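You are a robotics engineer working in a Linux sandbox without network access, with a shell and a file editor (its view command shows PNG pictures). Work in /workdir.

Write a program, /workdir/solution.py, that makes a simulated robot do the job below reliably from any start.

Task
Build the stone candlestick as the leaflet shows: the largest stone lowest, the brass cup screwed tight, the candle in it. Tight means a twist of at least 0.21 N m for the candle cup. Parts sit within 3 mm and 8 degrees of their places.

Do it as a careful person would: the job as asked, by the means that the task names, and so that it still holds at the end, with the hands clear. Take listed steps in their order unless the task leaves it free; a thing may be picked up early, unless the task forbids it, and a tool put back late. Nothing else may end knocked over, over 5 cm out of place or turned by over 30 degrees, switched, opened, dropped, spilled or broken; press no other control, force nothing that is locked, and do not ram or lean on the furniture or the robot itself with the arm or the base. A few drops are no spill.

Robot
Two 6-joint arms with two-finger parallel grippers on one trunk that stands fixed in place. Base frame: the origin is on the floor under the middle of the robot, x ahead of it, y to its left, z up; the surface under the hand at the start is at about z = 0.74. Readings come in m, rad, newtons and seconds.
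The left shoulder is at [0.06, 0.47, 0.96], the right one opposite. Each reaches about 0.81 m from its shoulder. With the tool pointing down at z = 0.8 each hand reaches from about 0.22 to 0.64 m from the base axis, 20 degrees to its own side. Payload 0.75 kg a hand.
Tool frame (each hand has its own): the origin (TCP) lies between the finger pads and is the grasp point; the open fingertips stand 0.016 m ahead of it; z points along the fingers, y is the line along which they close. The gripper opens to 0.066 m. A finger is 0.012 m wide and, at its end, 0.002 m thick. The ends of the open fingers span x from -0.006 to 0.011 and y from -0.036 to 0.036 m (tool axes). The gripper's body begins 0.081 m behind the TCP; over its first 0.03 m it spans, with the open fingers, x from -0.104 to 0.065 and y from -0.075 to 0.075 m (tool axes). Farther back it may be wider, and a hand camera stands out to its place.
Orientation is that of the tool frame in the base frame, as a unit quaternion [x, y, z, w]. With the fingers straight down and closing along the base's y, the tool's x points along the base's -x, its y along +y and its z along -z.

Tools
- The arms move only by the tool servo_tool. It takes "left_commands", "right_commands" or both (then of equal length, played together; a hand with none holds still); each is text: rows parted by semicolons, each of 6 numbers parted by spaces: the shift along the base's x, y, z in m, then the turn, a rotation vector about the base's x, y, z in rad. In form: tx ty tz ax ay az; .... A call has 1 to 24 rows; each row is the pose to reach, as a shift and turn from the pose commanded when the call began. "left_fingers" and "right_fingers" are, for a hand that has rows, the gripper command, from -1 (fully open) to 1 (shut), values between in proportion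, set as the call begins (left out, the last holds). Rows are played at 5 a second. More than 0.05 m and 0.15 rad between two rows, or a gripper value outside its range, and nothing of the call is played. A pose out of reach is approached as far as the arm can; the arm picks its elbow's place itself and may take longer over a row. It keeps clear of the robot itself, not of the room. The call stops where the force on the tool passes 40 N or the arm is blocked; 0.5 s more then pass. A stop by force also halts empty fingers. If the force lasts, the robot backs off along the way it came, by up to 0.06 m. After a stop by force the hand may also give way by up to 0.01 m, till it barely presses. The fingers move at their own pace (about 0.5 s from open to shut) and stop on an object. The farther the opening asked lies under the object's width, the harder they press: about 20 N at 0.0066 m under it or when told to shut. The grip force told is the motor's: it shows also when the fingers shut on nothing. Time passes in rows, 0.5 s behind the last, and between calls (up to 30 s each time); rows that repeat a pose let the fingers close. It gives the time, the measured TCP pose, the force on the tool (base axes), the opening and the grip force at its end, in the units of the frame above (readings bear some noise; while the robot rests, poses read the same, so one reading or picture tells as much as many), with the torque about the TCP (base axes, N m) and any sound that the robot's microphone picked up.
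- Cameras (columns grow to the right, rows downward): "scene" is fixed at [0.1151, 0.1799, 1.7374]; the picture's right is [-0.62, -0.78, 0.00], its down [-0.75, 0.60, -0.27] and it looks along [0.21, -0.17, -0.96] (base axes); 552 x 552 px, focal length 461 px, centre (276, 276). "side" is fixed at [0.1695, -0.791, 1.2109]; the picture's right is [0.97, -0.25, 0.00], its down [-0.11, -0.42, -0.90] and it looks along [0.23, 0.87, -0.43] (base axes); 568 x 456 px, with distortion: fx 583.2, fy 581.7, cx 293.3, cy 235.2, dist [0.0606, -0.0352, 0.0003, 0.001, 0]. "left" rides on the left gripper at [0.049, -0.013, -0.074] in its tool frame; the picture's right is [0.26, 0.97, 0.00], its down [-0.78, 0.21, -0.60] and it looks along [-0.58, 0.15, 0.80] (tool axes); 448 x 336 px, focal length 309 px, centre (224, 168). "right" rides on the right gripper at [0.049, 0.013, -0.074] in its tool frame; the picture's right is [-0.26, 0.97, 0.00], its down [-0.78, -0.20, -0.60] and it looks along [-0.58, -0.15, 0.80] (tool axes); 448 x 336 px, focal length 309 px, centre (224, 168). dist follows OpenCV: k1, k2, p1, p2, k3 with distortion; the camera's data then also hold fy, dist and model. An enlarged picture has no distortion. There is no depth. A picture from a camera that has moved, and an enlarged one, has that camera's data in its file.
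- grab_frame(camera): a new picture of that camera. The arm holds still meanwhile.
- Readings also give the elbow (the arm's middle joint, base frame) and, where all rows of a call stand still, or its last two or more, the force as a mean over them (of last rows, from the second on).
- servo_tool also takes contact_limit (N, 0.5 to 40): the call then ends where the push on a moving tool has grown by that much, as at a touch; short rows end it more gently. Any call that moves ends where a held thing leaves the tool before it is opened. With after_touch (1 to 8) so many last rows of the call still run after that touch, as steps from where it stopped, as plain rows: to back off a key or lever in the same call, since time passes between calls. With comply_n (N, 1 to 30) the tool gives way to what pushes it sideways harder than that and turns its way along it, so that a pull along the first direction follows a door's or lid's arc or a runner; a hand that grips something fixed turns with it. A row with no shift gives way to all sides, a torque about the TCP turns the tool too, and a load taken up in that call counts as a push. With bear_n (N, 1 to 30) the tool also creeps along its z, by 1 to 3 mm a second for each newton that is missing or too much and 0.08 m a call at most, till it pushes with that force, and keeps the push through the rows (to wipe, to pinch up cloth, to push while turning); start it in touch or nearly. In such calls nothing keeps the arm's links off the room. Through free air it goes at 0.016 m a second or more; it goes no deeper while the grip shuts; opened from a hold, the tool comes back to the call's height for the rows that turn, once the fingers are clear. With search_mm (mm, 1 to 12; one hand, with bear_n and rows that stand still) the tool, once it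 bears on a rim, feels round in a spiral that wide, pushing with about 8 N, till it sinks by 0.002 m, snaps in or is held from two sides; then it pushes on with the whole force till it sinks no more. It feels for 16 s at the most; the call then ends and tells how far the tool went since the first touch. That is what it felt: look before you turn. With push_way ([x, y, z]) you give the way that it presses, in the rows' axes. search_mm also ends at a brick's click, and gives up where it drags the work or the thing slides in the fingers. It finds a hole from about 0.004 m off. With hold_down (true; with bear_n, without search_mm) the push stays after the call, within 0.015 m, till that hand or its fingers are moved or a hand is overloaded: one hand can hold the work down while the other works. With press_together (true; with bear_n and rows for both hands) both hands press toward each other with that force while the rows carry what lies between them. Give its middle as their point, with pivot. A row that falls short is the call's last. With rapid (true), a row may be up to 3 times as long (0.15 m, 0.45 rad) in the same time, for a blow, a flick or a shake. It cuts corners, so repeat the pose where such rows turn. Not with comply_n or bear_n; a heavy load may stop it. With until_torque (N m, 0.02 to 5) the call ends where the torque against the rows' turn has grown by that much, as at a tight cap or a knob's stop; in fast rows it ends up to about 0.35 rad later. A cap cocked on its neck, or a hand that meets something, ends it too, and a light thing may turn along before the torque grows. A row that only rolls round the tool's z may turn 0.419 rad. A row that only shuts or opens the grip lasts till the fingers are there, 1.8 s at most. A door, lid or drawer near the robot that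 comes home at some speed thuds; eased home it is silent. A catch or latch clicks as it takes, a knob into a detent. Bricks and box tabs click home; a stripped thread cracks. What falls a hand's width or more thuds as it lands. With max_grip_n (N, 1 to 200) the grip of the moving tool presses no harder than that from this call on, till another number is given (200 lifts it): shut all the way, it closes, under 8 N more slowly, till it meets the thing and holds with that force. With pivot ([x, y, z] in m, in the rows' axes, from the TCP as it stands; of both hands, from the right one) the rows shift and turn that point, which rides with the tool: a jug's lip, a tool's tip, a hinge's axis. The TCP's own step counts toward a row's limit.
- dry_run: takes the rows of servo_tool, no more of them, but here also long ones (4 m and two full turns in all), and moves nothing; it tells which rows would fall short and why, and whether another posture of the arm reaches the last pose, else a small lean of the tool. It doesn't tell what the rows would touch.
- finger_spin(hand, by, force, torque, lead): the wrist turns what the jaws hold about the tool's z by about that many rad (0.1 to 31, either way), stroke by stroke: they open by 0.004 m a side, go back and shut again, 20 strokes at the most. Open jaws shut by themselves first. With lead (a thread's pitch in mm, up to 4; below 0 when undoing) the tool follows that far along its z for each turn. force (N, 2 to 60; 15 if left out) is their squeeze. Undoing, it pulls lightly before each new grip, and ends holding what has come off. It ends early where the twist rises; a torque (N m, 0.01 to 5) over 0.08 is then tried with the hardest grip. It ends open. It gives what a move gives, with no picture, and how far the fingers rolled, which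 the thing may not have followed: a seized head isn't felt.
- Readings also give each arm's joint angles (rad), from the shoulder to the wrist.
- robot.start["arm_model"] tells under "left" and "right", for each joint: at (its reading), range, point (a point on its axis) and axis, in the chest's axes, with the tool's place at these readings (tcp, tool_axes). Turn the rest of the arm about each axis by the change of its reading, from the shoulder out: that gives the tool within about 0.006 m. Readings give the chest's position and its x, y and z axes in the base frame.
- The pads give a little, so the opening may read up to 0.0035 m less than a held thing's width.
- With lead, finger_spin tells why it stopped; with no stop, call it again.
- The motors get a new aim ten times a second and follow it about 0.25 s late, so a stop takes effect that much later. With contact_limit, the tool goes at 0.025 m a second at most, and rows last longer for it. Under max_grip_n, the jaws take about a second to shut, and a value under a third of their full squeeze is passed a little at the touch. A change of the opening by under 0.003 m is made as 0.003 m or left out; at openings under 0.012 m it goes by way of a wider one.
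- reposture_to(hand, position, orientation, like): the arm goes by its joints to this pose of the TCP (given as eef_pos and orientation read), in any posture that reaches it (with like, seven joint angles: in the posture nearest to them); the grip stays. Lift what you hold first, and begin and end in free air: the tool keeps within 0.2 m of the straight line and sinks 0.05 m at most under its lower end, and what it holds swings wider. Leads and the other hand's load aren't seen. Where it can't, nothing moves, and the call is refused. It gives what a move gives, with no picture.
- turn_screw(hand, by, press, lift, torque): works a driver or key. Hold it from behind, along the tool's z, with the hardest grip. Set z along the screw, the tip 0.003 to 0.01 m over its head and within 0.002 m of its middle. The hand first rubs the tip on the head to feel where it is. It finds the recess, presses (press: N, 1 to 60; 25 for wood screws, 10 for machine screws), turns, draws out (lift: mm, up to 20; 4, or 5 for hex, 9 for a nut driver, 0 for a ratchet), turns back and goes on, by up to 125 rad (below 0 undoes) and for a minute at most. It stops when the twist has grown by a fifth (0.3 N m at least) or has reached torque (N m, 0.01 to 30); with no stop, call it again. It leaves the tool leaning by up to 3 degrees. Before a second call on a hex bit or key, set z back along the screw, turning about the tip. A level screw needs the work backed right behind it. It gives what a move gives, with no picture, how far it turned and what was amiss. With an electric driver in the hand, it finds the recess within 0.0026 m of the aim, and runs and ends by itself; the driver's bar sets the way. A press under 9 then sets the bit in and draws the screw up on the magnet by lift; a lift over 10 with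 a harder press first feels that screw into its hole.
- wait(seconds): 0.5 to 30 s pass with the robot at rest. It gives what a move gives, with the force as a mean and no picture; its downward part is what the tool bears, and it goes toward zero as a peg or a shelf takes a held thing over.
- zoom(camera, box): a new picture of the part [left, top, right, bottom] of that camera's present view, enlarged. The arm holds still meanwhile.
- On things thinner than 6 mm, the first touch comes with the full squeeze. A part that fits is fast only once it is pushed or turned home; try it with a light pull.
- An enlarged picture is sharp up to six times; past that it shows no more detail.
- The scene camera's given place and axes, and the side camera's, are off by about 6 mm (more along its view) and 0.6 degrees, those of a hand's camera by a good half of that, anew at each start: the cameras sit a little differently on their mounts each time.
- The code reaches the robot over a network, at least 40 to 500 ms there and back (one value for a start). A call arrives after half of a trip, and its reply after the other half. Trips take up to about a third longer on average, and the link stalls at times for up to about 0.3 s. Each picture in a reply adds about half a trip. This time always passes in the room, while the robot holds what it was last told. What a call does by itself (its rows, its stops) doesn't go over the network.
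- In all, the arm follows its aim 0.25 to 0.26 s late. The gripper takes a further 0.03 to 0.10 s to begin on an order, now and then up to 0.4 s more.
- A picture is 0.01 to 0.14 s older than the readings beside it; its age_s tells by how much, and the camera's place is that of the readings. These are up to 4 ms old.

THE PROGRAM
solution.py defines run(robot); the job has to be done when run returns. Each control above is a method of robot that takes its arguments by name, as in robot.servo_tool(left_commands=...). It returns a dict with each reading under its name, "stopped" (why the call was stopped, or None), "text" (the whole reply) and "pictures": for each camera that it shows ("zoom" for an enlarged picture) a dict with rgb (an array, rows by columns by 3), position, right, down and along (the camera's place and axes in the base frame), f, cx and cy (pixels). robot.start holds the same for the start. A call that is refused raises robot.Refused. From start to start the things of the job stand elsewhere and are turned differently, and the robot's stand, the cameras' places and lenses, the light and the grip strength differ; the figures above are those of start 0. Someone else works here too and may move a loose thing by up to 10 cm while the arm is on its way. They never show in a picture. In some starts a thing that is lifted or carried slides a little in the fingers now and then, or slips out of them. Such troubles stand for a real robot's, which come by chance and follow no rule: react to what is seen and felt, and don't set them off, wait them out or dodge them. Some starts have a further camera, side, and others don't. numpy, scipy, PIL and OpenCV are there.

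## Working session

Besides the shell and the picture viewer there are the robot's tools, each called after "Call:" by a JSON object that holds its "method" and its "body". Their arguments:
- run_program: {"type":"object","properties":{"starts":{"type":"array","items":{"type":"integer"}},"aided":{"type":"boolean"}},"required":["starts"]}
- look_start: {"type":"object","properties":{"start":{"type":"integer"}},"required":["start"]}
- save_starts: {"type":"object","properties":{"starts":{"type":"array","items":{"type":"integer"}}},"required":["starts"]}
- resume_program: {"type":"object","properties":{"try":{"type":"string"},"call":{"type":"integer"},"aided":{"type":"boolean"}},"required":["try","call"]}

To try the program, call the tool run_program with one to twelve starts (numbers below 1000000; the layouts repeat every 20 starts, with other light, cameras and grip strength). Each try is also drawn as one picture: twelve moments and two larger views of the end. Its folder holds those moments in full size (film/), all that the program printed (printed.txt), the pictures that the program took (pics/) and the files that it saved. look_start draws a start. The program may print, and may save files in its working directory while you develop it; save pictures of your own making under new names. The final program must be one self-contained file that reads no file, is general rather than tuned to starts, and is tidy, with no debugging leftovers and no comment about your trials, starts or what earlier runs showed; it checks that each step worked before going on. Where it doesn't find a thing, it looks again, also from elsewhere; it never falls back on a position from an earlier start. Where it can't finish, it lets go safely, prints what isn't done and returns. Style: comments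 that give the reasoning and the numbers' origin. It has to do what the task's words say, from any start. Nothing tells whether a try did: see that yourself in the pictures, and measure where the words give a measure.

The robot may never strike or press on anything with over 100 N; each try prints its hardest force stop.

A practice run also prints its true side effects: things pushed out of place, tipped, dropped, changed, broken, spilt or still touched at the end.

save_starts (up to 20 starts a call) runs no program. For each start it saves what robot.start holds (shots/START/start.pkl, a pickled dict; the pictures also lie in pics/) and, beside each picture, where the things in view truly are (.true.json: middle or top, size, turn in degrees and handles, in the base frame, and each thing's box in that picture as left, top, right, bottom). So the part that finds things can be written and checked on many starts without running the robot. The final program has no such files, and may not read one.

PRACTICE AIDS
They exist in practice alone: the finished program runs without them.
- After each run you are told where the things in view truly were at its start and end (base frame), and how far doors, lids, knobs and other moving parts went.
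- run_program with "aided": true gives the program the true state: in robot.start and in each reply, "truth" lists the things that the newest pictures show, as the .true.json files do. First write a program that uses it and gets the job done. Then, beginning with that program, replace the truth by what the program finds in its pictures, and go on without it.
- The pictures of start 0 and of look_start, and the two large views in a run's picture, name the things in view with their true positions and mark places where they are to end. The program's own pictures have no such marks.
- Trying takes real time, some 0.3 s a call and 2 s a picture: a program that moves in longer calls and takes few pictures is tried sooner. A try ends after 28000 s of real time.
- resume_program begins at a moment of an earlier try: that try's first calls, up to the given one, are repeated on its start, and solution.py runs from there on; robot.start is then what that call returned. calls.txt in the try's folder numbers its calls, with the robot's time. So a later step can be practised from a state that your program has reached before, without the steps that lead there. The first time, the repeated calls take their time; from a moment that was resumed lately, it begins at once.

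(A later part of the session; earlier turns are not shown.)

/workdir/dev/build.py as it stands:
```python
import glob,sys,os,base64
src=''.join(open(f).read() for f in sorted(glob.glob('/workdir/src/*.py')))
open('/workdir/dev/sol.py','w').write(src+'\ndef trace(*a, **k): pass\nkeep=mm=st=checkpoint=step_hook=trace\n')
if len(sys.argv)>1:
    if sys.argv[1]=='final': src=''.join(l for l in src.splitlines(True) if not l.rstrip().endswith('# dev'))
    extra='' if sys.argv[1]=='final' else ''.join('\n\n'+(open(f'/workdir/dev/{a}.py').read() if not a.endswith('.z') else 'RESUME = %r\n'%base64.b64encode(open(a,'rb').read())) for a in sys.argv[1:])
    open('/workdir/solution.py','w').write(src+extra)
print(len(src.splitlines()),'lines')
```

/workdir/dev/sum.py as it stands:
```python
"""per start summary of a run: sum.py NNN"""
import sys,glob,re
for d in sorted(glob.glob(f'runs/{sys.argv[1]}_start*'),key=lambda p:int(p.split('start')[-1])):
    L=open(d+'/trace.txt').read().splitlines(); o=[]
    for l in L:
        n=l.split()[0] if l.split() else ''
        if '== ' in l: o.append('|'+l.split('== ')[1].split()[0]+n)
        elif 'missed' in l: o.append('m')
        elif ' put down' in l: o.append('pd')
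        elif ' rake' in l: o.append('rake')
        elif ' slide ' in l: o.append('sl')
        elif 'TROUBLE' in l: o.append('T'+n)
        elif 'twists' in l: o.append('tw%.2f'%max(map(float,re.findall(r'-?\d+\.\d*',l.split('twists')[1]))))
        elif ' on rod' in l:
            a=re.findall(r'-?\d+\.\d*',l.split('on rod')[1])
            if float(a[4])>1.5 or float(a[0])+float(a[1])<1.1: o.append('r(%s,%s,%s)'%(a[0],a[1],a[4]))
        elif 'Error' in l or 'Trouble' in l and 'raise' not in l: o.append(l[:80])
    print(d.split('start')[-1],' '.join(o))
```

```bash
cd /workdir && python3 dev/sum.py 034 2>&1 | cut -c1-220 | head -150
```

```text
112 |grey0 sl sl |white151 |red193 |tan244 |black291 |collar333 |drip377 |cup418 r(0.75,0.61,4.9) tw0.42 tw0.40 |candle597
113 |grey0 sl sl |white154 |red207 |tan255 |black310 T332 r(0.44,0.01,6.6) |collar390 |drip446 |cup487 r(0.76,0.62,5.2) tw0.44 |candle668
114 |grey0 sl sl |white152 |red198 |tan239 |black282 T302 r(0.44,0.0,4.) |collar363 |drip407 |cup453 r(0.77,0.61,5.) tw0.42 |candle611
115 |grey0 pd T54 sl |white181 |red227 |tan278 |black326 |collar368 |drip415 |cup458 r(0.73,0.58,4.9) tw0.40 |candle612
116 |grey0 sl sl |white152 |red201 |tan254 |black305 m |collar374 |drip416 |cup456 r(0.74,0.59,5.) tw0.45 |candle614
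117 |grey0 T33 pd sl sl |white244 |red289 |tan335 |black378 |collar421 |drip466 |cup509 r(0.65,0.51,5.) tw0.40 |candle683
118 |grey0 sl sl T76 |white179 |red233 |tan274 |black320 |collar371 m |drip445 |cup491 T510 r(0.31,0.12,-1.3) T552 r(0.28,0.11,-1.4) m r(0.77,0.6,5.4) tw0.50 |candle746
119 |grey0 pd T53 r(0.42,0.1,44.7) pd pd T112 r(0.47,0.1,70.3) pd sl |white286 T304 r(0.46,0.2,90.3) m |red383 |tan434 |black485 |collar531 r(0.86,0.2,0.2) |drip582 |cup630 m r(0.81,0.61,5.2) tw0.45 |candle805
141 |grey0 pd sl |white182 |red227 |tan270 |black314 T323 |collar381 r(0.86,0.2,-0.3) |drip430 |cup476 r(0.74,0.59,5.2) tw0.39 |candle666
147 |grey0 pd sl sl sl sl sl |white261 |red307 |tan351 |black395 |collar439 |drip481 |cup525 r(0.74,0.6,5.3) tw0.37 |candle691
151 |grey0 sl sl T100 sl |white201 |red253 |tan297 |black340 T360 r(0.32,0.0,1.6) |collar420 r(0.84,0.19,-0.2) |drip468 |cup511 r(0.76,0.62,4.8) tw0.27 tw0.40 |candle711
167 |grey0 pd sl |white185 |red228 |tan269 |black314 T324 |collar381 r(0.79,0.22,-0.5) |drip426 |cup470 r(0.71,0.57,5.) tw0.41 |candle625
```

```bash
cd /workdir && python3 dev/build.py final && wc solution.py && awk 'length>120' solution.py | head && sed -n 1,420p solution.py
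```

```text
1922 lines
  1922  13019 103869 solution.py
"""Builds the stone candlestick.

The scene camera says roughly where the parts lie.  Everything fine is done with the hand cameras, by laying a
known outline of a part on the edges in a picture.  The plinth, seen from several sides, is also the gauge that
takes the joints' errors out of each arm's readings.  Each part is looked at, taken, measured again as it sits in
the fingers, brought over the rod and let down; then it is checked that it is on.

Poses are 4 x 4 matrices; lengths are in metres and angles in radians.
"""
import contextlib
import copy
import itertools

import cv2
import numpy as np
from scipy.linalg import block_diag
from scipy.optimize import least_squares
from scipy.spatial.transform import Rotation

TABLE = 0.74                    # height of the table top, from the task sheet
UP = np.array([0.0, 0.0, 1.0])
DOWN = np.diag([-1.0, 1.0, -1.0])       # the tool's axes with the fingers down and the camera toward the robot


class Trouble(Exception):
    """A step did not work; the caller looks again and starts the step anew."""


# ------------------------------------------------------------------------------------------------- geometry

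def norm(v):
    return np.linalg.norm(v, axis=-1)


def unit(v):
    return v / np.maximum(norm(v), 1e-12)[..., None]


def wrap(angle):
    return (angle + np.pi) % (2 * np.pi) - np.pi


def turn(x=0.0, y=0.0, z=0.0):
    """The rotation matrix of a rotation vector."""
    return cv2.Rodrigues(np.array([x, y, z], float))[0]


def turn_of(matrix):
    return Rotation.from_matrix(matrix[:3, :3]).as_rotvec()


def turn_between(a, b):
    """The shortest rotation that takes the direction a to the direction b."""
    axis = np.cross(a, b)
    return turn(*unit(axis) * np.arctan2(norm(axis), np.dot(a, b)))


def frame(place=(0, 0, 0), axes=np.eye(3)):
    pose = np.eye(4)
    pose[:3, :3], pose[:3, 3] = axes, place
    return pose


def inverse(pose):
    return frame(-pose[:3, :3].T @ pose[:3, 3], pose[:3, :3].T)


def carry(pose, points):
    return np.asarray(points, float) @ pose[:3, :3].T + pose[:3, 3]


def shifted(pose, by):
    return frame(pose[:3, 3] + by, pose[:3, :3])


def nudged(pose, step):
    """The pose shifted by step[:3] and turned about its own origin by step[3:]."""
    return frame(pose[:3, 3] + step[:3], turn(*step[3:]) @ pose[:3, :3])


def step_between(start, end):
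    """The step that nudges one pose to the other."""
    return np.r_[end[:3, 3] - start[:3, 3], turn_of(end[:3, :3] @ start[:3, :3].T)]


def heading(pose):
    return np.arctan2(pose[1, 0], pose[0, 0])


def lean(pose):
    """The angle between a pose's z axis and the vertical."""
    return np.arccos(np.clip(pose[2, 2], -1, 1))


def ring(count):
    """Unit vectors round the z axis."""
    angle = (np.arange(count) + 0.5) * 2 * np.pi / count
    return np.c_[np.cos(angle), np.sin(angle), np.zeros(count)]


def least(choices):
    """The choice whose first entry, its cost, is least; None if there is no choice."""
    return min(choices, key=lambda choice: choice[0], default=None)


# ------------------------------------------------------------------------------------------------- shapes
# A shape's outline(eye) gives, in the shape's own frame, points on the edges seen from the eye, for each the
# outward normal of the plane through the eye and that edge, and a kind: RIM for an edge of any sort, HOLE where
# the side that the normal points to is dark, LIT where it is bright.
RIM, HOLE, LIT = 0, -1, 1
ROD_RADIUS, ROD_TOP, PLINTH_HALF, PLINTH_TOP = 0.004, 0.152, 0.065, 0.028      # heights above the table


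def edge_normals(points, tangents, outward, eye):
    normals = unit(np.cross(tangents, points - eye))
    return normals * np.where((normals * outward).sum(-1) < 0, -1, 1)[..., None]


def joined(pieces):
    return (np.vstack([p[0] for p in pieces]), np.vstack([p[1] for p in pieces]),
            np.concatenate([np.full(len(p[0]), p[2]) for p in pieces]))


def box(low, high):
    return np.array(list(itertools.product(*zip(low, high))), float)


def block_outline(corners, eye, spacing, bevel=0.0):
    """Points and normals along the silhouette of a convex block, grown by the radius of its edges."""
    middle = corners.mean(0)
    rays = (corners - eye) @ turn_between(UP, unit(middle - eye))
    order = cv2.convexHull((rays[:, :2] / rays[:, 2:]).astype(np.float32), returnPoints=False)[:, 0]
    points, tangents = [], []
    for start, end in zip(corners[order], corners[np.roll(order, 1)]):
        count = max(int(norm(end - start) / spacing), 1)
        points.append(start + np.outer((np.arange(count) + 0.5) / count, end - start))
        tangents.append(np.tile(end - start, (count, 1)))
    points = np.vstack(points)
    normals = edge_normals(points, np.vstack(tangents), points - middle, eye)
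    return points + bevel * normals, normals


class Fingers:
    """The two fingers in the tool's frame, as wedges measured from the hand cameras' pictures."""
    tip = box((-0.0012, 0.0, 0.0156), (0.0086, 0.0020, 0.0156))[::2]        # y counts from the pad outward
    root = box((-0.0176, 0.0046, -0.03), (0.0178, 0.0221, -0.03))[::2]

    def __init__(self, gap):
        self.gap = gap

    def wedges(self, length=1.0):
        corners = np.vstack([self.tip, self.tip + length * (self.root - self.tip)]) + [0, self.gap / 2, 0]
        return corners, corners * [1, -1, 1]

    def outline(self, eye):
        pieces = []
        for wedge in self.wedges():
            points, normals = block_outline(wedge, eye, 0.002)
            free = points[:, 2] > -0.02         # further back the wedge runs into the finger's base
            pieces.append((points[free], normals[free], LIT))
        return joined(pieces)


class Rod:
    """The threaded rod from some height up, with its chamfered tip; the origin lies on the table under it."""
    radius, tip = 0.0038, 0.0031        # as it looks: the thread's grooves take a little off its 8 mm

    def __init__(self, start, spacing):
        self.heights = np.arange(ROD_TOP - 0.002, start, -spacing)

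    def outline(self, eye):
        axis = np.outer(self.heights, UP)
        across, out = unit(np.cross(UP, axis - eye)), ring(24)
        out = out[out @ unit(eye * [1, 1, 0]) < -0.3][:12 * len(axis)]      # the far side of the tip's face
        rim = out * self.tip + UP * ROD_TOP
        return joined([(axis + side * self.radius * across, side * across, RIM) for side in (-1, 1)]
                      + [(rim, edge_normals(rim, np.cross(UP, out), out, eye), RIM)])


class Plinth:
    """The slate block, which stands 2 mm off the table, with its rod; the origin lies on the table under the rod."""
    bevel = 0.003
    corners = box((bevel - PLINTH_HALF,) * 2 + (0.002 + bevel,), (PLINTH_HALF - bevel,) * 2 + (PLINTH_TOP - bevel,))
    half = np.array([PLINTH_HALF, PLINTH_HALF, 0.0])

    def __init__(self, built=PLINTH_TOP):
        self.built = built              # the height up to which parts cover the rod

    def skin(self):
        flat = np.linspace(-PLINTH_HALF, PLINTH_HALF, 17)
        top = [(x, y, PLINTH_TOP) for x in flat for y in flat]
        return np.vstack([top] + [ring(6) * ROD_RADIUS + UP * z for z in np.linspace(PLINTH_TOP, ROD_TOP, 30)])

    def outline(self, eye):
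        block = joined([(*block_outline(self.corners, eye, 0.005, self.bevel), LIT)])
        return tuple(map(np.concatenate, zip(block, Rod(self.built + 0.004, 0.004).outline(eye))))


class Stone:
    """A drilled pebble; the origin is the middle of its hole, z runs along the hole and y across its least width.

    A convex body is given by how far it reaches in each direction.  Seen from above, that is an ellipse's reach
    times a Fourier series (waves: the factors of cos 0, sin 0, cos a, sin a, ... in thousandths).  Seen from the
    side, all five stones have the same profile: a polynomial in the direction's steepness, from 0 to 1.
    """
    profile, mouth = (-1.62, 4.62, -5.38, 2.36, 0, 1), 0.00487

    def __init__(self, half, waves):
        self.half, self.waves = np.array(half) / 1000, (np.reshape(waves, (-1, 2)) @ [0.001, -0.001j])[::-1]

    def reach(self, directions):
        x, y, z = np.moveaxis(directions * self.half, -1, 0)
        plan = np.hypot(x, y) * np.polyval(self.waves, np.exp(1j * np.arctan2(y, x))).real
        return np.hypot(plan, z) * np.polyval(self.profile, np.arctan2(np.abs(z), plan) * 2 / np.pi)

    def touch(self, directions):
        """The surface points that have these normals: the gradient of the reach."""
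        steps = np.eye(3) * 1e-4
        return (self.reach(directions[:, None] + steps) - self.reach(directions[:, None] - steps)) / 2e-4

    def skin(self):
        return self.touch(np.vstack([unit((ring(32) + UP * z) / self.half) for z in (-9, -2, -0.6, 0, 0.6, 2, 9)]))

    def outline(self, eye):
        # Normals are spread evenly on the sphere that the ellipsoid is a stretched copy of, then leaned toward
        # the eye until their tangent planes pass through it.
        toward = unit(eye / self.half)
        around = ring(72) @ turn_between(UP, toward).T
        leaning = np.zeros((len(around), 1))
        for _ in range(4):
            normals = (around + leaning * toward) / self.half
            leaning = leaning + ((self.reach(normals) - normals @ eye) / norm(eye / self.half))[:, None]
        normals = unit((around + leaning * toward) / self.half)
        pieces = [(self.touch(normals), normals, RIM)]
        if abs(unit(eye)[2]) > 0.35:        # seen more flatly, the hole's mouth is a mere shade
            out = ring(16)
            rim = out * self.mouth + UP * (self.half[2] - 0.0004) * np.sign(eye[2])
            pieces.append((rim, edge_normals(rim, np.cross(UP, out), -out, eye), HOLE))
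        return joined(pieces)


class Turned:
    """A turned part, given by its cross-section: corners (radius, height) in mm, anticlockwise, about an origin
    on the axis at half height.  Of a plain part only the silhouette counts; from above, a socket may hide its foot."""
    cell = 0.0001

    def __init__(self, section, plain=False):
        self.section, self.plain = np.array(section) / 1000, plain
        self.half = np.array([self.section[:, 0].max()] * 2 + [self.section[:, 1].max()])
        self.solid = np.zeros((int(2 * self.half[2] / self.cell) + 5, int(self.half[0] / self.cell) + 5), np.uint8)
        cv2.fillPoly(self.solid, [np.round(self.cells(self.section)).astype(np.int32)], 1)
        self.solid = cv2.erode(self.solid, np.ones((3, 3)))

    def cells(self, places):
        return (places + [0, self.half[2]]) / self.cell + [0, 1]

    def reach(self, directions):
        return (np.stack([norm(directions[..., :2]), directions[..., 2]], -1) @ self.section.T).max(-1)

    def skin(self):
        ends = zip(self.section, np.roll(self.section, 1, 0))
        places = np.vstack([np.linspace(a, b, int(norm(b - a) / 0.006) + 1, endpoint=False) for a, b in ends])
        return np.vstack([ring(int(radius / 0.001) + 1) * radius + UP * height for radius, height in places])

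    def in_sight(self, points, eye):
        path = points[:, None] + unit(eye - points)[:, None] * np.geomspace(0.0004, 0.07, 50)[:, None]
        cells = self.cells(np.stack([norm(path[..., :2]), path[..., 2]], -1)).round().astype(int)
        cells = np.clip(cells, 0, np.array(self.solid.shape[::-1]) - 1)
        return ~self.solid[cells[..., 1], cells[..., 0]].any(1)

    def outline(self, eye):
        sides = np.roll(self.section, -1, 0) - self.section
        faces = unit(sides[:, ::-1] * [1, -1])      # outward normals of the sides that begin at each corner
        pieces = []
        for (radius, height), side, face, last in zip(self.section, sides, faces, np.roll(faces, 1, 0)):
            if radius > 0.003 and not (self.plain and height < 0 < eye[2]):
                out = ring(max(int(radius / 0.00035), 24))
                points = out * radius + UP * height
                facing = [((out * f[0] + UP * f[1]) * (eye - points)).sum(-1) > 0 for f in (face, last)]
                keep = (facing[0] != facing[1]) if self.plain else (facing[0] | facing[1])
                points, out = points[keep], out[keep]
                pieces.append((points, edge_normals(points, np.cross(UP, out), out, eye)))
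            # An outer wall's silhouette lies where its normal is square to the line of sight.
            cosine = (radius + face[1] * (height - eye[2]) / max(face[0], 1e-6)) / max(norm(eye[:2]), 1e-6)
            if face[0] > 0.1 and radius > 0.003 and abs(cosine) < 0.95:
                count = np.clip(int(norm(side) / 0.002), 1, 12)     # a long shaft must not outweigh its ends
                along = [radius, height] + np.outer((np.arange(count) + 0.5) / count, side)
                for angle in np.arctan2(eye[1], eye[0]) + np.arccos(cosine) * np.array([-1, 1]):
                    basis = np.array([[np.cos(angle), np.sin(angle), 0], UP])
                    pieces.append((along @ basis, np.tile(face @ basis, (count, 1))))
        points, normals, kinds = joined([(*piece, RIM) for piece in pieces])
        keep = self.in_sight(points, eye)
        return points[keep], normals[keep], kinds[keep]


# ------------------------------------------------------------------------------------------------- pictures

def camera_pose(picture):
    axes = np.array([picture["right"], picture["down"], picture["along"]], float).T
    return frame(picture["position"], Rotation.from_matrix(axes).as_matrix())


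def sample(image, pixels):
    """The image's values at these places; a pixel's middle lies at +0.5."""
    flat = (pixels.reshape(len(pixels), -1, 2) - 0.5).astype(np.float32)
    values = cv2.remap(image, flat[..., 0], flat[..., 1], cv2.INTER_LINEAR, borderMode=cv2.BORDER_REPLICATE)
    return values.reshape(pixels.shape[:-1] + image.shape[2:])


class View:
    """A picture with its camera's pose, and a mask of the pixels that nothing is known to hide."""

    def __init__(self, picture, pose):
        self.rgb = np.asarray(picture["rgb"])[..., :3]
        self.image = cv2.GaussianBlur(self.rgb.astype(np.float32), (0, 0), 0.8)
        self.pose, self.focal, self.centre = pose, picture["f"], np.array([picture["cx"], picture["cy"]])
        self.open = np.ones(self.rgb.shape[:2], np.float32)
        self.open[:3] = self.open[-3:] = self.open[:, :3] = self.open[:, -3:] = 0

    @property
    def eye(self):
        return self.pose[:3, 3]

    def pixels(self, points):
        local = carry(inverse(self.pose), points)
        return self.centre + self.focal * local[..., :2] / np.maximum(local[..., 2:], 0.005)

    def hide(self, points, margin=3):
        """Masks the convex hull of these points."""
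        hull = cv2.convexHull(np.clip(self.pixels(points), -9000, 9000).astype(np.int32))
        cv2.fillConvexPoly(self.open, hull, 0)
        cv2.polylines(self.open, [hull], True, 0, 2 * margin)

    def without(self, *bodies):
        """A copy of the view with these sets of points hidden."""
        view = copy.copy(self)
        view.open = self.open.copy()
        for points in bodies:
            view.hide(points)
        return view

    def sites(self, points, normals):
        """Where edge points fall, which way their edges face there, and the pixels to a metre that way."""
        pixels = self.pixels(points)
        facing = (self.pixels(points + 1e-5 * normals) - pixels) / 1e-5
        return pixels, unit(facing), norm(facing)

    def edges(self, pixels, facing, kinds, reach):
        """The likeliest edge within reach (pixels) of each site: how far out it lies and its contrast."""
        offsets = np.arange(-reach - 1.5, reach + 1.6, 0.5)
        line = pixels[:, None] + facing[:, None] * offsets[:, None]
        sideways = facing[:, None, ::-1] * [1, -1]
        profile = sum(sample(self.image, line + k * sideways) for k in (-1.5, 0, 1.5)) / 3
        slope, offsets = profile[:, 2:] - profile[:, :-2], offsets[1:-1]
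        strength = np.where(kinds[:, None] == RIM, norm(slope) / 3 ** 0.5, slope.mean(-1) * kinds[:, None])
        # Contrast is taken against the local brightness, so that dark and bright pictures count alike.
        contrast = strength / (profile[:, 1:-1].mean(-1) + 30) * sample(self.open, line[:, 1:-1])
        peak = (strength[:, 1:-1] >= strength[:, :-2]) & (strength[:, 1:-1] >= strength[:, 2:])
        rank = np.sqrt(np.maximum(contrast[:, 1:-1], 0)) * peak * np.exp(-0.5 * (offsets[1:-1] / reach) ** 2)
        rows, best = np.arange(len(pixels)), rank.argmax(1) + 1
        before, at, after = strength[rows, best - 1], strength[rows, best], strength[rows, best + 1]
        fine = np.clip(0.25 * (before - after) / np.minimum(before - 2 * at + after, -1e-6), -0.25, 0.25)
        return offsets[best] + fine, contrast[rows, best] * (rank.max(1) > 0)


class Fit:
    """A shape laid on the edges in one or more views.

    doubt gives the standard deviations of the guess along and about the three axes, and capture how far off its
    outline may lie.  With play, each view may see the shape shifted by about so much, and swollen by half of it.
    pose is the result, spread its covariance, and match the share of the outline in sight that lies on an edge
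    (matches has it for each view).
    """

    def __init__(self, shape, guess, views, doubt, capture=0.004, play=1e-6):
        self.pose, slack = guess, np.zeros((len(views), 4))
        prior = np.diag(1 / np.square(np.r_[doubt, np.tile([play, play, play, play / 2], len(views))]))
        # The search narrows to 2 px, or to 0.4 mm in a close view, where the shapes are the coarser of the two.
        pixel = np.array([norm(view.eye - guess[:3, 3]) / view.focal for view in views])
        last = np.maximum(2 * pixel, 0.0004)
        rounds = 4 + int(2 * np.log2(max(capture / last.min(), 1)))
        for reaches in [*np.geomspace(np.maximum(capture, last), last, rounds), last]:
            shared, own, misses, contrast = zip(*(self.measure(shape, *each) for each in zip(views, reaches, slack)))
            owner = np.repeat(np.arange(len(views)), [len(each) for each in misses])
            slopes = np.c_[np.vstack(shared), block_diag(*own)]
            misses, contrast = np.hstack(misses), np.hstack(contrast)
            # Edges under a contrast of 1 % are grain; from 4 % on they are as good as they get.
            weights = np.clip((contrast - 0.01) / 0.03, 0, 1) / (last[owner] / 5) ** 2
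            back, step = np.r_[step_between(self.pose, guess), -slack.ravel()], np.zeros(len(prior))
            for share in (2, 3, 4, 4):
                robust = weights / (1 + ((misses - slopes @ step) * share / reaches[owner]) ** 2)
                information = slopes.T @ (slopes * robust[:, None]) + prior
                step = np.linalg.solve(information, slopes.T @ (robust * misses) + prior @ back)
            self.pose, slack = nudged(self.pose, step[:6]), slack + step[6:].reshape(-1, 4)
        self.spread, self.seen = np.linalg.inv(information)[:6, :6], len(misses)
        close = np.exp(-0.5 * ((misses - slopes @ step) / (0.4 * last[owner])) ** 2)
        close *= np.clip((contrast - 0.005) / 0.01, 0, 1)
        self.match = close.sum() / max(self.seen, 30)
        self.matches = [close[owner == index].sum() / max((owner == index).sum(), 20) for index in range(len(views))]

    def measure(self, shape, view, reach, slack):
        """For the outline's points in sight: how they move with the pose and with the slack, how far out the
        nearest edge lies, and its contrast."""
        points, normals, kinds = shape.outline(carry(inverse(self.pose), view.eye))
        arms, normals = points @ self.pose[:3, :3].T, normals @ self.pose[:3, :3].T
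        pixels, facing, scales = view.sites(arms + self.pose[:3, 3] + slack[:3] + slack[3] * normals, normals)
        offsets, contrast = view.edges(pixels, facing, kinds, round(min(reach * np.median(scales), 60)))
        seen = sample(view.open, pixels) > 0.99
        return (np.c_[normals, np.cross(arms, normals)][seen], np.c_[normals, np.ones(len(normals))][seen],
                (offsets / scales)[seen], contrast[seen])


# ------------------------------------------------------------------------------------------------- finding things
# Colours are compared as tones: the logarithms of brightness, red over green and green over blue, each taken
# against the table's wood in the same picture.  That takes out the light and the camera's cast.
BOARD_TONE, BOARD_HEIGHT = np.array([-0.10, -0.37, -0.31]), 0.008
CELL, UNSEEN = 0.002, 9
GRID = np.stack(np.meshgrid(np.arange(0.18, 0.76, CELL), np.arange(-0.66, 0.66, CELL), indexing="ij"), -1)
```

```bash
cd /workdir && sed -n 420,760p solution.py
```

```text
def tones(rgb):
    red, green, blue = np.moveaxis(np.log(rgb + 8.0), -1, 0)
    return np.stack([(red + green + blue) / 3, red - green, green - blue], -1)


def cell_of(points):
    index = np.round((np.asarray(points)[..., :2] - GRID[0, 0]) / CELL).astype(int)
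    return tuple(np.moveaxis(np.clip(index, 0, np.array(GRID.shape[:2]) - 1), -1, 0))


def disc_mean(values, radius):
    size = 2 * round(radius / CELL) + 1
    disc = cv2.getStructuringElement(cv2.MORPH_ELLIPSE, (size, size)).astype(np.float32)
    return cv2.filter2D(values.astype(np.float32), -1, disc / disc.sum())


def ring_mean(values, inner, outer):
    return (disc_mean(values, outer) * outer ** 2 - disc_mean(values, inner) * inner ** 2) / (outer ** 2 - inner ** 2)


def grown(mask, radius):
    return disc_mean(mask, radius) > 1e-3


def cells_within(points):
    """The cells of GRID inside the convex hull of these points, seen from above."""
    mask = np.zeros(GRID.shape[:2], np.uint8)
    corners = np.round((np.asarray(points)[:, 1::-1] - GRID[0, 0, ::-1]) / CELL).astype(np.int32)
    return cv2.fillConvexPoly(mask, cv2.convexHull(corners), 1) > 0


def likeness(tone, wanted, spread):
    return np.exp(-0.5 * np.square((tone - wanted) / spread).sum(-1))


def wood_tone(view):
    """The table's tone in a view.  Between its front edge and the leaflet nearly all is wood or blue board."""
    places = GRID[cell_of([0.27, 0])[0]:cell_of([0.58, 0])[0]:2, ::2]
    pixels = view.pixels(np.dstack([places, np.full(places.shape[:2], TABLE)]))
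    ground = tones(sample(view.image, pixels))[sample(view.open, pixels) > 0.99]
    if len(ground) < 50:
        ground = tones(view.image[::8, ::8]).reshape(-1, 3)
    ground = ground[ground[:, 0] > np.percentile(ground[:, 0], 80) - 0.4]
    return np.median(ground - np.outer(ground[:, 1] + ground[:, 2] < -0.1, BOARD_TONE), axis=0)


class Look:
    """Views taken at one time, which can be laid flat on GRID at any height."""

    def __init__(self, views):
        self.views, self.woods, self.layers = views, [wood_tone(view) for view in views], {}

    def flat(self, height):
        """Each cell's tone, and the number of the view that gave it or -1."""
        if height not in self.layers:
            points, nearest = np.dstack([GRID, np.full(GRID.shape[:2], height)]), np.full(GRID.shape[:2], np.inf)
            tone, source = np.full(points.shape, UNSEEN, np.float32), np.full(GRID.shape[:2], -1)
            for index, view in enumerate(self.views):
                pixels = view.pixels(points)
                off_middle = norm(pixels - np.array(view.rgb.shape[1::-1]) / 2)
                better = (sample(view.open, pixels) > 0.99) & (off_middle < nearest)
                tone[better] = tones(sample(view.image, pixels)[better]) - self.woods[index]
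                source[better], nearest[better] = index, off_middle[better]
            self.layers[height] = tone, source
        return self.layers[height]


class Part:
    """One thing of the kit.  rest is the height of its origin above the table as it is laid out, hold the height
    above its origin where the fingers meet it, dip how far below its foot their tips may reach, and rise how far
    above its foot the next part's foot comes to sit."""

    def __init__(self, name, shape, tone, spread, rest, hold=0.0, dip=-0.001, rise=None):
        self.name, self.shape, self.tone, self.spread, self.rest = name, shape, tone, spread, rest
        self.skin, self.half = shape.skin(), shape.half
        self.hold, self.dip, self.rise = hold, dip, rise or 2 * shape.half[2]
        self.pose, self.built = None, False
        self.handled = False            # once it has been picked up, it may lie any way round

    def place(self, pose):
        """Notes where it lies.  The collar and the stones are as good upside down, a stone as its mirror image.
        A turned part has no heading of its own, so its y axis is taken level."""
        if pose[2, 2] < 0 and (isinstance(self.shape, Stone) or self.name == "collar"):
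            pose, self.skin = pose @ frame(axes=turn(x=np.pi)), self.skin * [1, -1, -1]
            if isinstance(self.shape, Stone):
                self.shape.waves = self.shape.waves.conj()
        if isinstance(self.shape, Turned):
            pose = frame(pose[:3, 3], turn(z=np.arctan2(pose[1, 2], pose[0, 2])) @ turn(y=lean(pose)))
        self.pose = pose

    def resting(self, place, floor):
        """Its pose when it has come to rest at a place, on a floor of that height."""
        axes = turn(z=heading(self.pose)) if lean(self.pose) < 0.5 else self.pose[:3, :3]
        return frame([*place[:2], floor - (self.skin @ axes[2]).min()], axes)

    def stances(self, fallen):
        """The ways it may be turned, as it is laid out or after a fall."""
        if isinstance(self.shape, Plinth):
            return [turn(z=a) for a in np.arange(4) * np.pi / 8]
        if isinstance(self.shape, Stone):
            return [turn(z=a) @ turn(x=np.pi * fallen) for a in np.arange(8) * np.pi / 4]
        if not fallen:
            return [np.eye(3)]
        lying = [turn(z=a) @ turn(y=np.pi / 2) for a in np.arange(16) * np.pi / 8]
        return [turn(x=np.pi)] + (lying if self.half[2] > self.half[0] / 4 else [])

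    def doubt(self, across, height):
        """Standard deviations for a Fit.  As laid out, only a stone is apt to lie askew, on a board's edge."""
        tilt = 0.08 if self.handled or isinstance(self.shape, Stone) else 0.003
        return [across, across, height, tilt, tilt, 0.3]

    def candidates(self, tone, allowed):
        """The cells where the map looks most like this part: its colour inside, another one around it."""
        like = likeness(tone, self.tone, self.spread)
        # The stack may cover the plinth's middle.
        body = ring_mean(like, *self.half[1] * np.array((0.75, 1) if isinstance(self.shape, Plinth) else (0, 0.85)))
        outer = 1.1 * self.half[0] + 0.004
        around = ring_mean(np.maximum(like, 0.5 * (tone[..., 0] == UNSEEN)), outer, outer + 0.01)
        score = np.maximum(body - around, 0)
        if isinstance(self.shape, Stone):       # the dark hole gives away even the stone of the table's colour
            shade = np.minimum(tone[..., 0], 0.5)
            score += body * np.clip(disc_mean(shade, 0.01) - disc_mean(shade, 0.002), 0, 1)
        score = score * allowed
        for _ in range(5):
            cell = np.unravel_index(score.argmax(), score.shape)
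            if score[cell] < 0.08:
                return
            yield cell
            score[norm(GRID - GRID[cell]) < 1.3 * self.half[1]] = 0

    def rate(self, fit, view, wood):
        """Gives a Fit its merit: the outline's match, lessened where little of the outline is in sight, where
        the inside lacks this part's colour, and where that colour goes on outside."""
        points = carry(fit.pose, self.shape.outline(carry(inverse(fit.pose), view.eye))[0])
        hull = cv2.convexHull(np.clip(view.pixels(points), -9000, 9000).astype(np.int32))
        inside, band = np.zeros((2,) + view.open.shape, np.uint8)
        cv2.fillConvexPoly(inside, hull, 1)
        cv2.polylines(band, [hull], True, 1, min(int(0.016 * view.focal / norm(view.eye - fit.pose[:3, 3])) + 1, 99))
        within, beyond = (likeness(tones(view.image[(mask > 0) & (view.open > 0)]) - wood, self.tone, self.spread)
                          for mask in (inside, band > inside))
        within, beyond = within.sum() / max(len(within), 1), beyond.sum() / max(len(beyond), 1)
        beyond = max(beyond - likeness(np.zeros(3), self.tone, self.spread), 0)
        fit.merit = fit.match * min(2 * fit.seen / len(points), 1) * min(within / 0.35, 1) * (1 - beyond)
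        return fit

    def search(self, look, allowed, fallen=False, loose=False):
        """The best Fit of this part in the allowed cells, or None if nothing there passes for it.  fallen also
        tries it lying or upside down; loose is for a camera whose pose is not yet gauged."""
        doubt = self.doubt(0.01, 0.004)
        if loose or fallen:
            doubt = [0.02] * 3 + [0.06, 0.06, 0.3]
        level = TABLE + (0.02 if fallen or self.rest < 0.04 else self.rest)
        tone, source = look.flat(level)
        best = None
        for cell in self.candidates(tone, allowed & (source >= 0)):
            view, wood = look.views[source[cell]], look.woods[source[cell]]
            sight = np.r_[GRID[cell], level] - view.eye
            for axes in self.stances(False) + (self.stances(True) if fallen else []):
                height = TABLE + (np.abs(axes[2]) @ self.half + BOARD_HEIGHT / 2 if fallen else self.rest)
                spot = view.eye + sight * (max(height, TABLE + 0.02) - view.eye[2]) / sight[2]
                fit = Fit(self.shape, frame([*spot[:2], height], axes), [view], doubt, 0.006 + 0.08 * self.half[0])
                if best is None or fit.match > best.merit:
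                    best = max(filter(None, (best, self.rate(fit, view, wood))), key=lambda each: each.merit)
            if best.merit > 0.7:
                break
        return best if best and best.merit > 0.5 else None

    def find(self, look, allowed, beside=True):
        """Searches for it as it was laid out, beside the plinth; failing that, lying anyhow."""
        return not self.handled and self.search(look, allowed & beside) or self.search(look, allowed, fallen=True)


def kit():
    """The plinth, and the parts in the leaflet's order.  Shapes and tones were measured from pictures of them."""
    def stone(name, tone, spread, half, waves):
        return Part(name, Stone(half, waves), tone, spread, half[2] / 1000 + BOARD_HEIGHT / 2)

    brass = (-0.6, 0.15, 0.75), (0.9, 0.35, 0.3)
    return Part("plinth", Plinth(), (-0.65, -0.10, -0.19), (0.17, 0.06, 0.06), 0.0), [
        stone("grey stone", (-0.27, -0.1, -0.19), (0.15, 0.05, 0.06), (44.1, 28.1, 12),
              (1002, 0, 21, -15, -2, 4, 26, 24, -3, -2, -5, 1, 1, -2)),
        stone("white stone", (0.14, -0.06, -0.11), (0.12, 0.05, 0.05), (38.5, 26.6, 11),
              (996, 0, -24, -14, 2, -3, 18, -18, 5, 0, -11, 9, -3, 1)),
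        stone("red stone", (-0.68, 0.47, 0), (0.25, 0.15, 0.08), (33.7, 23.5, 10.5),
              (1001, 0, 26, 9, -4, 0, 2, -38, -1, 0, 3, 0, 3, 1)),
        stone("tan stone", (-0.11, 0.01, 0.03), (0.15, 0.05, 0.06), (28.7, 21.5, 9.5),
              (1000, 0, 18, 31, -2, 4, 14, 31, 1, -1, -2, 3, 2, -2)),
        stone("black stone", (-1, -0.08, -0.17), (0.25, 0.08, 0.08), (23.6, 19, 9),
              (1000, 0, -13, -22, -3, 2, 7, 36, -2, 0, -6, 3, 3, -1)),
        Part("collar", Turned([(4.35, -5), (13.9, -5), (13.9, 5), (4.35, 5)]),
             (-0.7, 0.22, 0.07), (0.25, 0.1, 0.08), 0.021, dip=0.002),
        Part("drip dish", Turned([(4.35, -4.5), (25.3, -4.5), (27, 4.5), (25.3, 4.5), (24.2, -2.4), (4.35, -2.4)]),
             *brass, 0.0205, hold=0.0035, dip=0.004, rise=0.0021),
        Part("cup", Turned([(0, -17), (8.8, -17), (8.8, -4.2), (14.1, -4.2), (14.2, 17), (10.75, 17), (10.75, -3),
                            (0, -3)]), *brass, 0.025, hold=0.007, rise=0.014),
        Part("candle", Turned([(0, -50), (9.35, -50), (10.4, -45.4), (10.4, 32), (3.8, 42.2), (0.7, 44.4), (0.7, 50),
                               (0, 50)], plain=True), (-0.9, 0.95, -0.24), (0.35, 0.25, 0.12), 0.058, hold=-0.002)]


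# ------------------------------------------------------------------------------------------------- the table
# The front edge of the plate that the arms stand on.
BASE_PLATE = np.array([(0.18, y, z) for y in np.arange(-0.65, 0.65, 0.02) for z in (0.79, 0.82, 0.85)])
WORK_AREA = (GRID[..., 0] < 0.7) & (np.abs(GRID[..., 1]) < 0.62)


class Scene:
    """Where everything is, in the scene camera's frame; the arms are gauged to agree with it."""

    def __init__(self, robot):
        self.robot, self.whole = robot, robot.start["pictures"]["scene"]
        self.plinth, self.parts = kit()
        self.boards = self.ground = np.zeros(GRID.shape[:2], bool)
        self.clutter, self.random = [BASE_PLATE], np.random.default_rng(0)

    def tiles(self):
        """Three enlarged pictures that cover the work area, at about 1 mm to a pixel."""
        whole, size = View(self.whole, camera_pose(self.whole)), np.array(np.shape(self.whole["rgb"])[1::-1])
        views = []
        for right, left in ((-0.55, -0.1), (-0.22, 0.22), (0.1, 0.58)):
            corners = np.clip(whole.pixels(box((0.21, right, 0.76), (0.66, left, 0.76))), 0, size)
            half = size / 2 * np.clip((np.ptp(corners, axis=0) / size).max(), 0.2, 1)
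            middle = np.clip((corners.min(0) + corners.max(0)) / 2, half, size - half)
            picture = self.robot.zoom(camera="scene", box=[*map(float, middle - half), *map(float, middle + half)])
            views.append(View(picture["pictures"]["zoom"], camera_pose(picture["pictures"]["zoom"])))
        return Look(views)

    def shadow(self, part, eye, height):
        """The cells that a part covers when a picture from this eye is laid flat at this height."""
        points = carry(part.pose, part.skin)
        flat = eye + (points - eye) * ((height - eye[2]) / (points[:, 2:] - eye[2]))
        if part is self.plinth:
            low = part.skin[:, 2] < PLINTH_TOP + 0.001
            return cells_within(np.vstack([flat[low], points[low]])) | cells_within(flat[~low])
        return cells_within(flat)

    def ground_part(self, part, eye):
        """From a metre away a part's distance and tilt are less sure than the height of what it lies on."""
        def seen_at(height):
            return eye + (part.pose[:3, 3] - eye) * (height - eye[2]) / (part.pose[2, 3] - eye[2])

        if lean(part.pose) < 0.5 and not part.handled and isinstance(part.shape, Turned):    # on its peg or in its ring
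            part.pose = frame(seen_at(TABLE + part.rest))
            return
        above = part.resting(eye, 0.0)[2, 3]
        place = seen_at(TABLE + PLINTH_TOP + above)
        if self.floor(place) < TABLE + PLINTH_TOP:
            place = seen_at(TABLE + BOARD_HEIGHT / 2 + above)
        part.pose = part.resting(place, self.floor(place))

    def find_plinth(self, look, loose=False):
        """Notes where the plinth stands, and tells whether it was seen."""
        fit, eye = self.plinth.search(look, WORK_AREA, loose=loose), look.views[0].eye
        if fit:
            sight = fit.pose[:3, 3] - eye
            self.move_plinth(frame(eye + sight * (TABLE - eye[2]) / sight[2], turn(z=heading(fit.pose))))
        return fit is not None

    def survey(self, look, held):
        """Finds the loose parts again, the boards, and whatever else stands on the table."""
        eye, free = look.views[0].eye, WORK_AREA.copy()
        beside, found = ~self.shadow(self.plinth, eye, TABLE + 0.02), []
        for part in self.parts:
            if not part.built and part is not held:
                part.pose, fit = None, part.find(look, free, beside)
                if fit:
                    part.place(fit.pose)
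                    found.append(part)
            if part.pose is not None:
                free &= ~self.shadow(part, eye, TABLE + 0.02)
        self.chart(look, eye)
        for part in found:
            self.ground_part(part, eye)

    def move_plinth(self, pose):
        """Gives the plinth a new pose, by the least turn that its four like sides allow; the stack goes along."""
        if self.plinth.pose is not None:
            pose = squared(pose, self.plinth.pose)
            for part in self.parts:
                if part.pose is not None and norm(part.pose[:2, 3] - self.plinth.pose[:2, 3]) < 0.005:
                    part.pose = pose @ inverse(self.plinth.pose) @ part.pose
        self.plinth.pose = pose

    def chart(self, look, eye):
        """Maps the boards, the bare ground that a part can be put on, and the clutter to keep away from."""
        tone, source = look.flat(TABLE + 0.004)
        parts = np.zeros(GRID.shape[:2], bool)
        for part in [self.plinth] + self.parts:
            if part.pose is not None:
                parts |= grown(self.shadow(part, eye, TABLE + 0.004), 0.006)
        blue = likeness(tone, BOARD_TONE - [0.08, 0, 0], (0.25, 0.07, 0.07)) > 0.2
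        self.boards = np.zeros_like(blue)
        for patch in patches(disc_mean(blue, 0.004) > 0.6, 0.008):
            corners = cv2.boxPoints(cv2.minAreaRect(GRID[patch].astype(np.float32)))
            self.boards |= grown(cells_within(corners), CELL)
        wood = disc_mean(likeness(tone, (-0.05, 0, 0), (0.16, 0.035, 0.045)) > 0.1, 0.006) > 0.5
        # Specks are shadows.
        self.ground = ~np.any(patches(disc_mean(wood | self.boards | parts, 0.006) < 0.5, 0.001), axis=0)
        # Before the table's front edge there is only the floor; what else is no ground stands on the table.
        other = ~self.ground & (source >= 0) & (GRID[..., 0] > 0.3)
        self.clutter = [BASE_PLATE]
        for patch in patches(disc_mean(other, 0.008) > 0.5, 0.001):
            patch = cells_within(GRID[patch])
            rim = GRID[::4, ::4][(patch & grown(~patch, 0.008))[::4, ::4]]
            # In the middle it is the leaflet, 0.27 m high and leaning back; at the sides lie low cloths.
            top, back = (0.27, 0.3) if np.abs(GRID[patch][:, 1]).min() < 0.25 else (0.07, 0.0)
            self.clutter += [np.c_[rim + [back * z, 0], np.full(len(rim), TABLE + z)] for z in np.arange(0, top, 0.02)]

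    def footprint(self, part):
        return cells_within(carry(part.pose, part.skin))

    def taken(self, but):
        """The cells under all parts but one."""
        return np.any([self.footprint(part) for part in [self.plinth] + self.parts
                       if part.pose is not None and part is not but], 0)

    def floor(self, points):
        """The height of what a thing at these places would lie on."""
        heights = BOARD_HEIGHT * self.boards[cell_of(points)]
        if self.plinth.pose is not None:
            local = (points[..., :2] - self.plinth.pose[:2, 3]) @ self.plinth.pose[:2, :2]
            heights = np.where(np.abs(local).max(-1) < PLINTH_HALF, PLINTH_TOP, heights)
        return TABLE + heights

    def obstacles(self, *without):
        return np.vstack(self.clutter + [carry(part.pose, part.skin) for part in [self.plinth] + self.parts
                                         if part.pose is not None and part not in without])


def squared(pose, like):
    """A pose, turned by the quarter turns that bring its heading nearest to another's."""
    return pose @ frame(axes=turn(z=round(wrap(heading(like) - heading(pose)) / (np.pi / 2)) * np.pi / 2))


def patches(mask, area):
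    """The connected pieces of a mask that have at least this area."""
    count, labels, stats, _ = cv2.connectedComponentsWithStats(mask.astype(np.uint8))
    return [labels == index for index in range(1, count) if stats[index, cv2.CC_STAT_AREA] * CELL ** 2 > area]


# ------------------------------------------------------------------------------------------------- the arms
```

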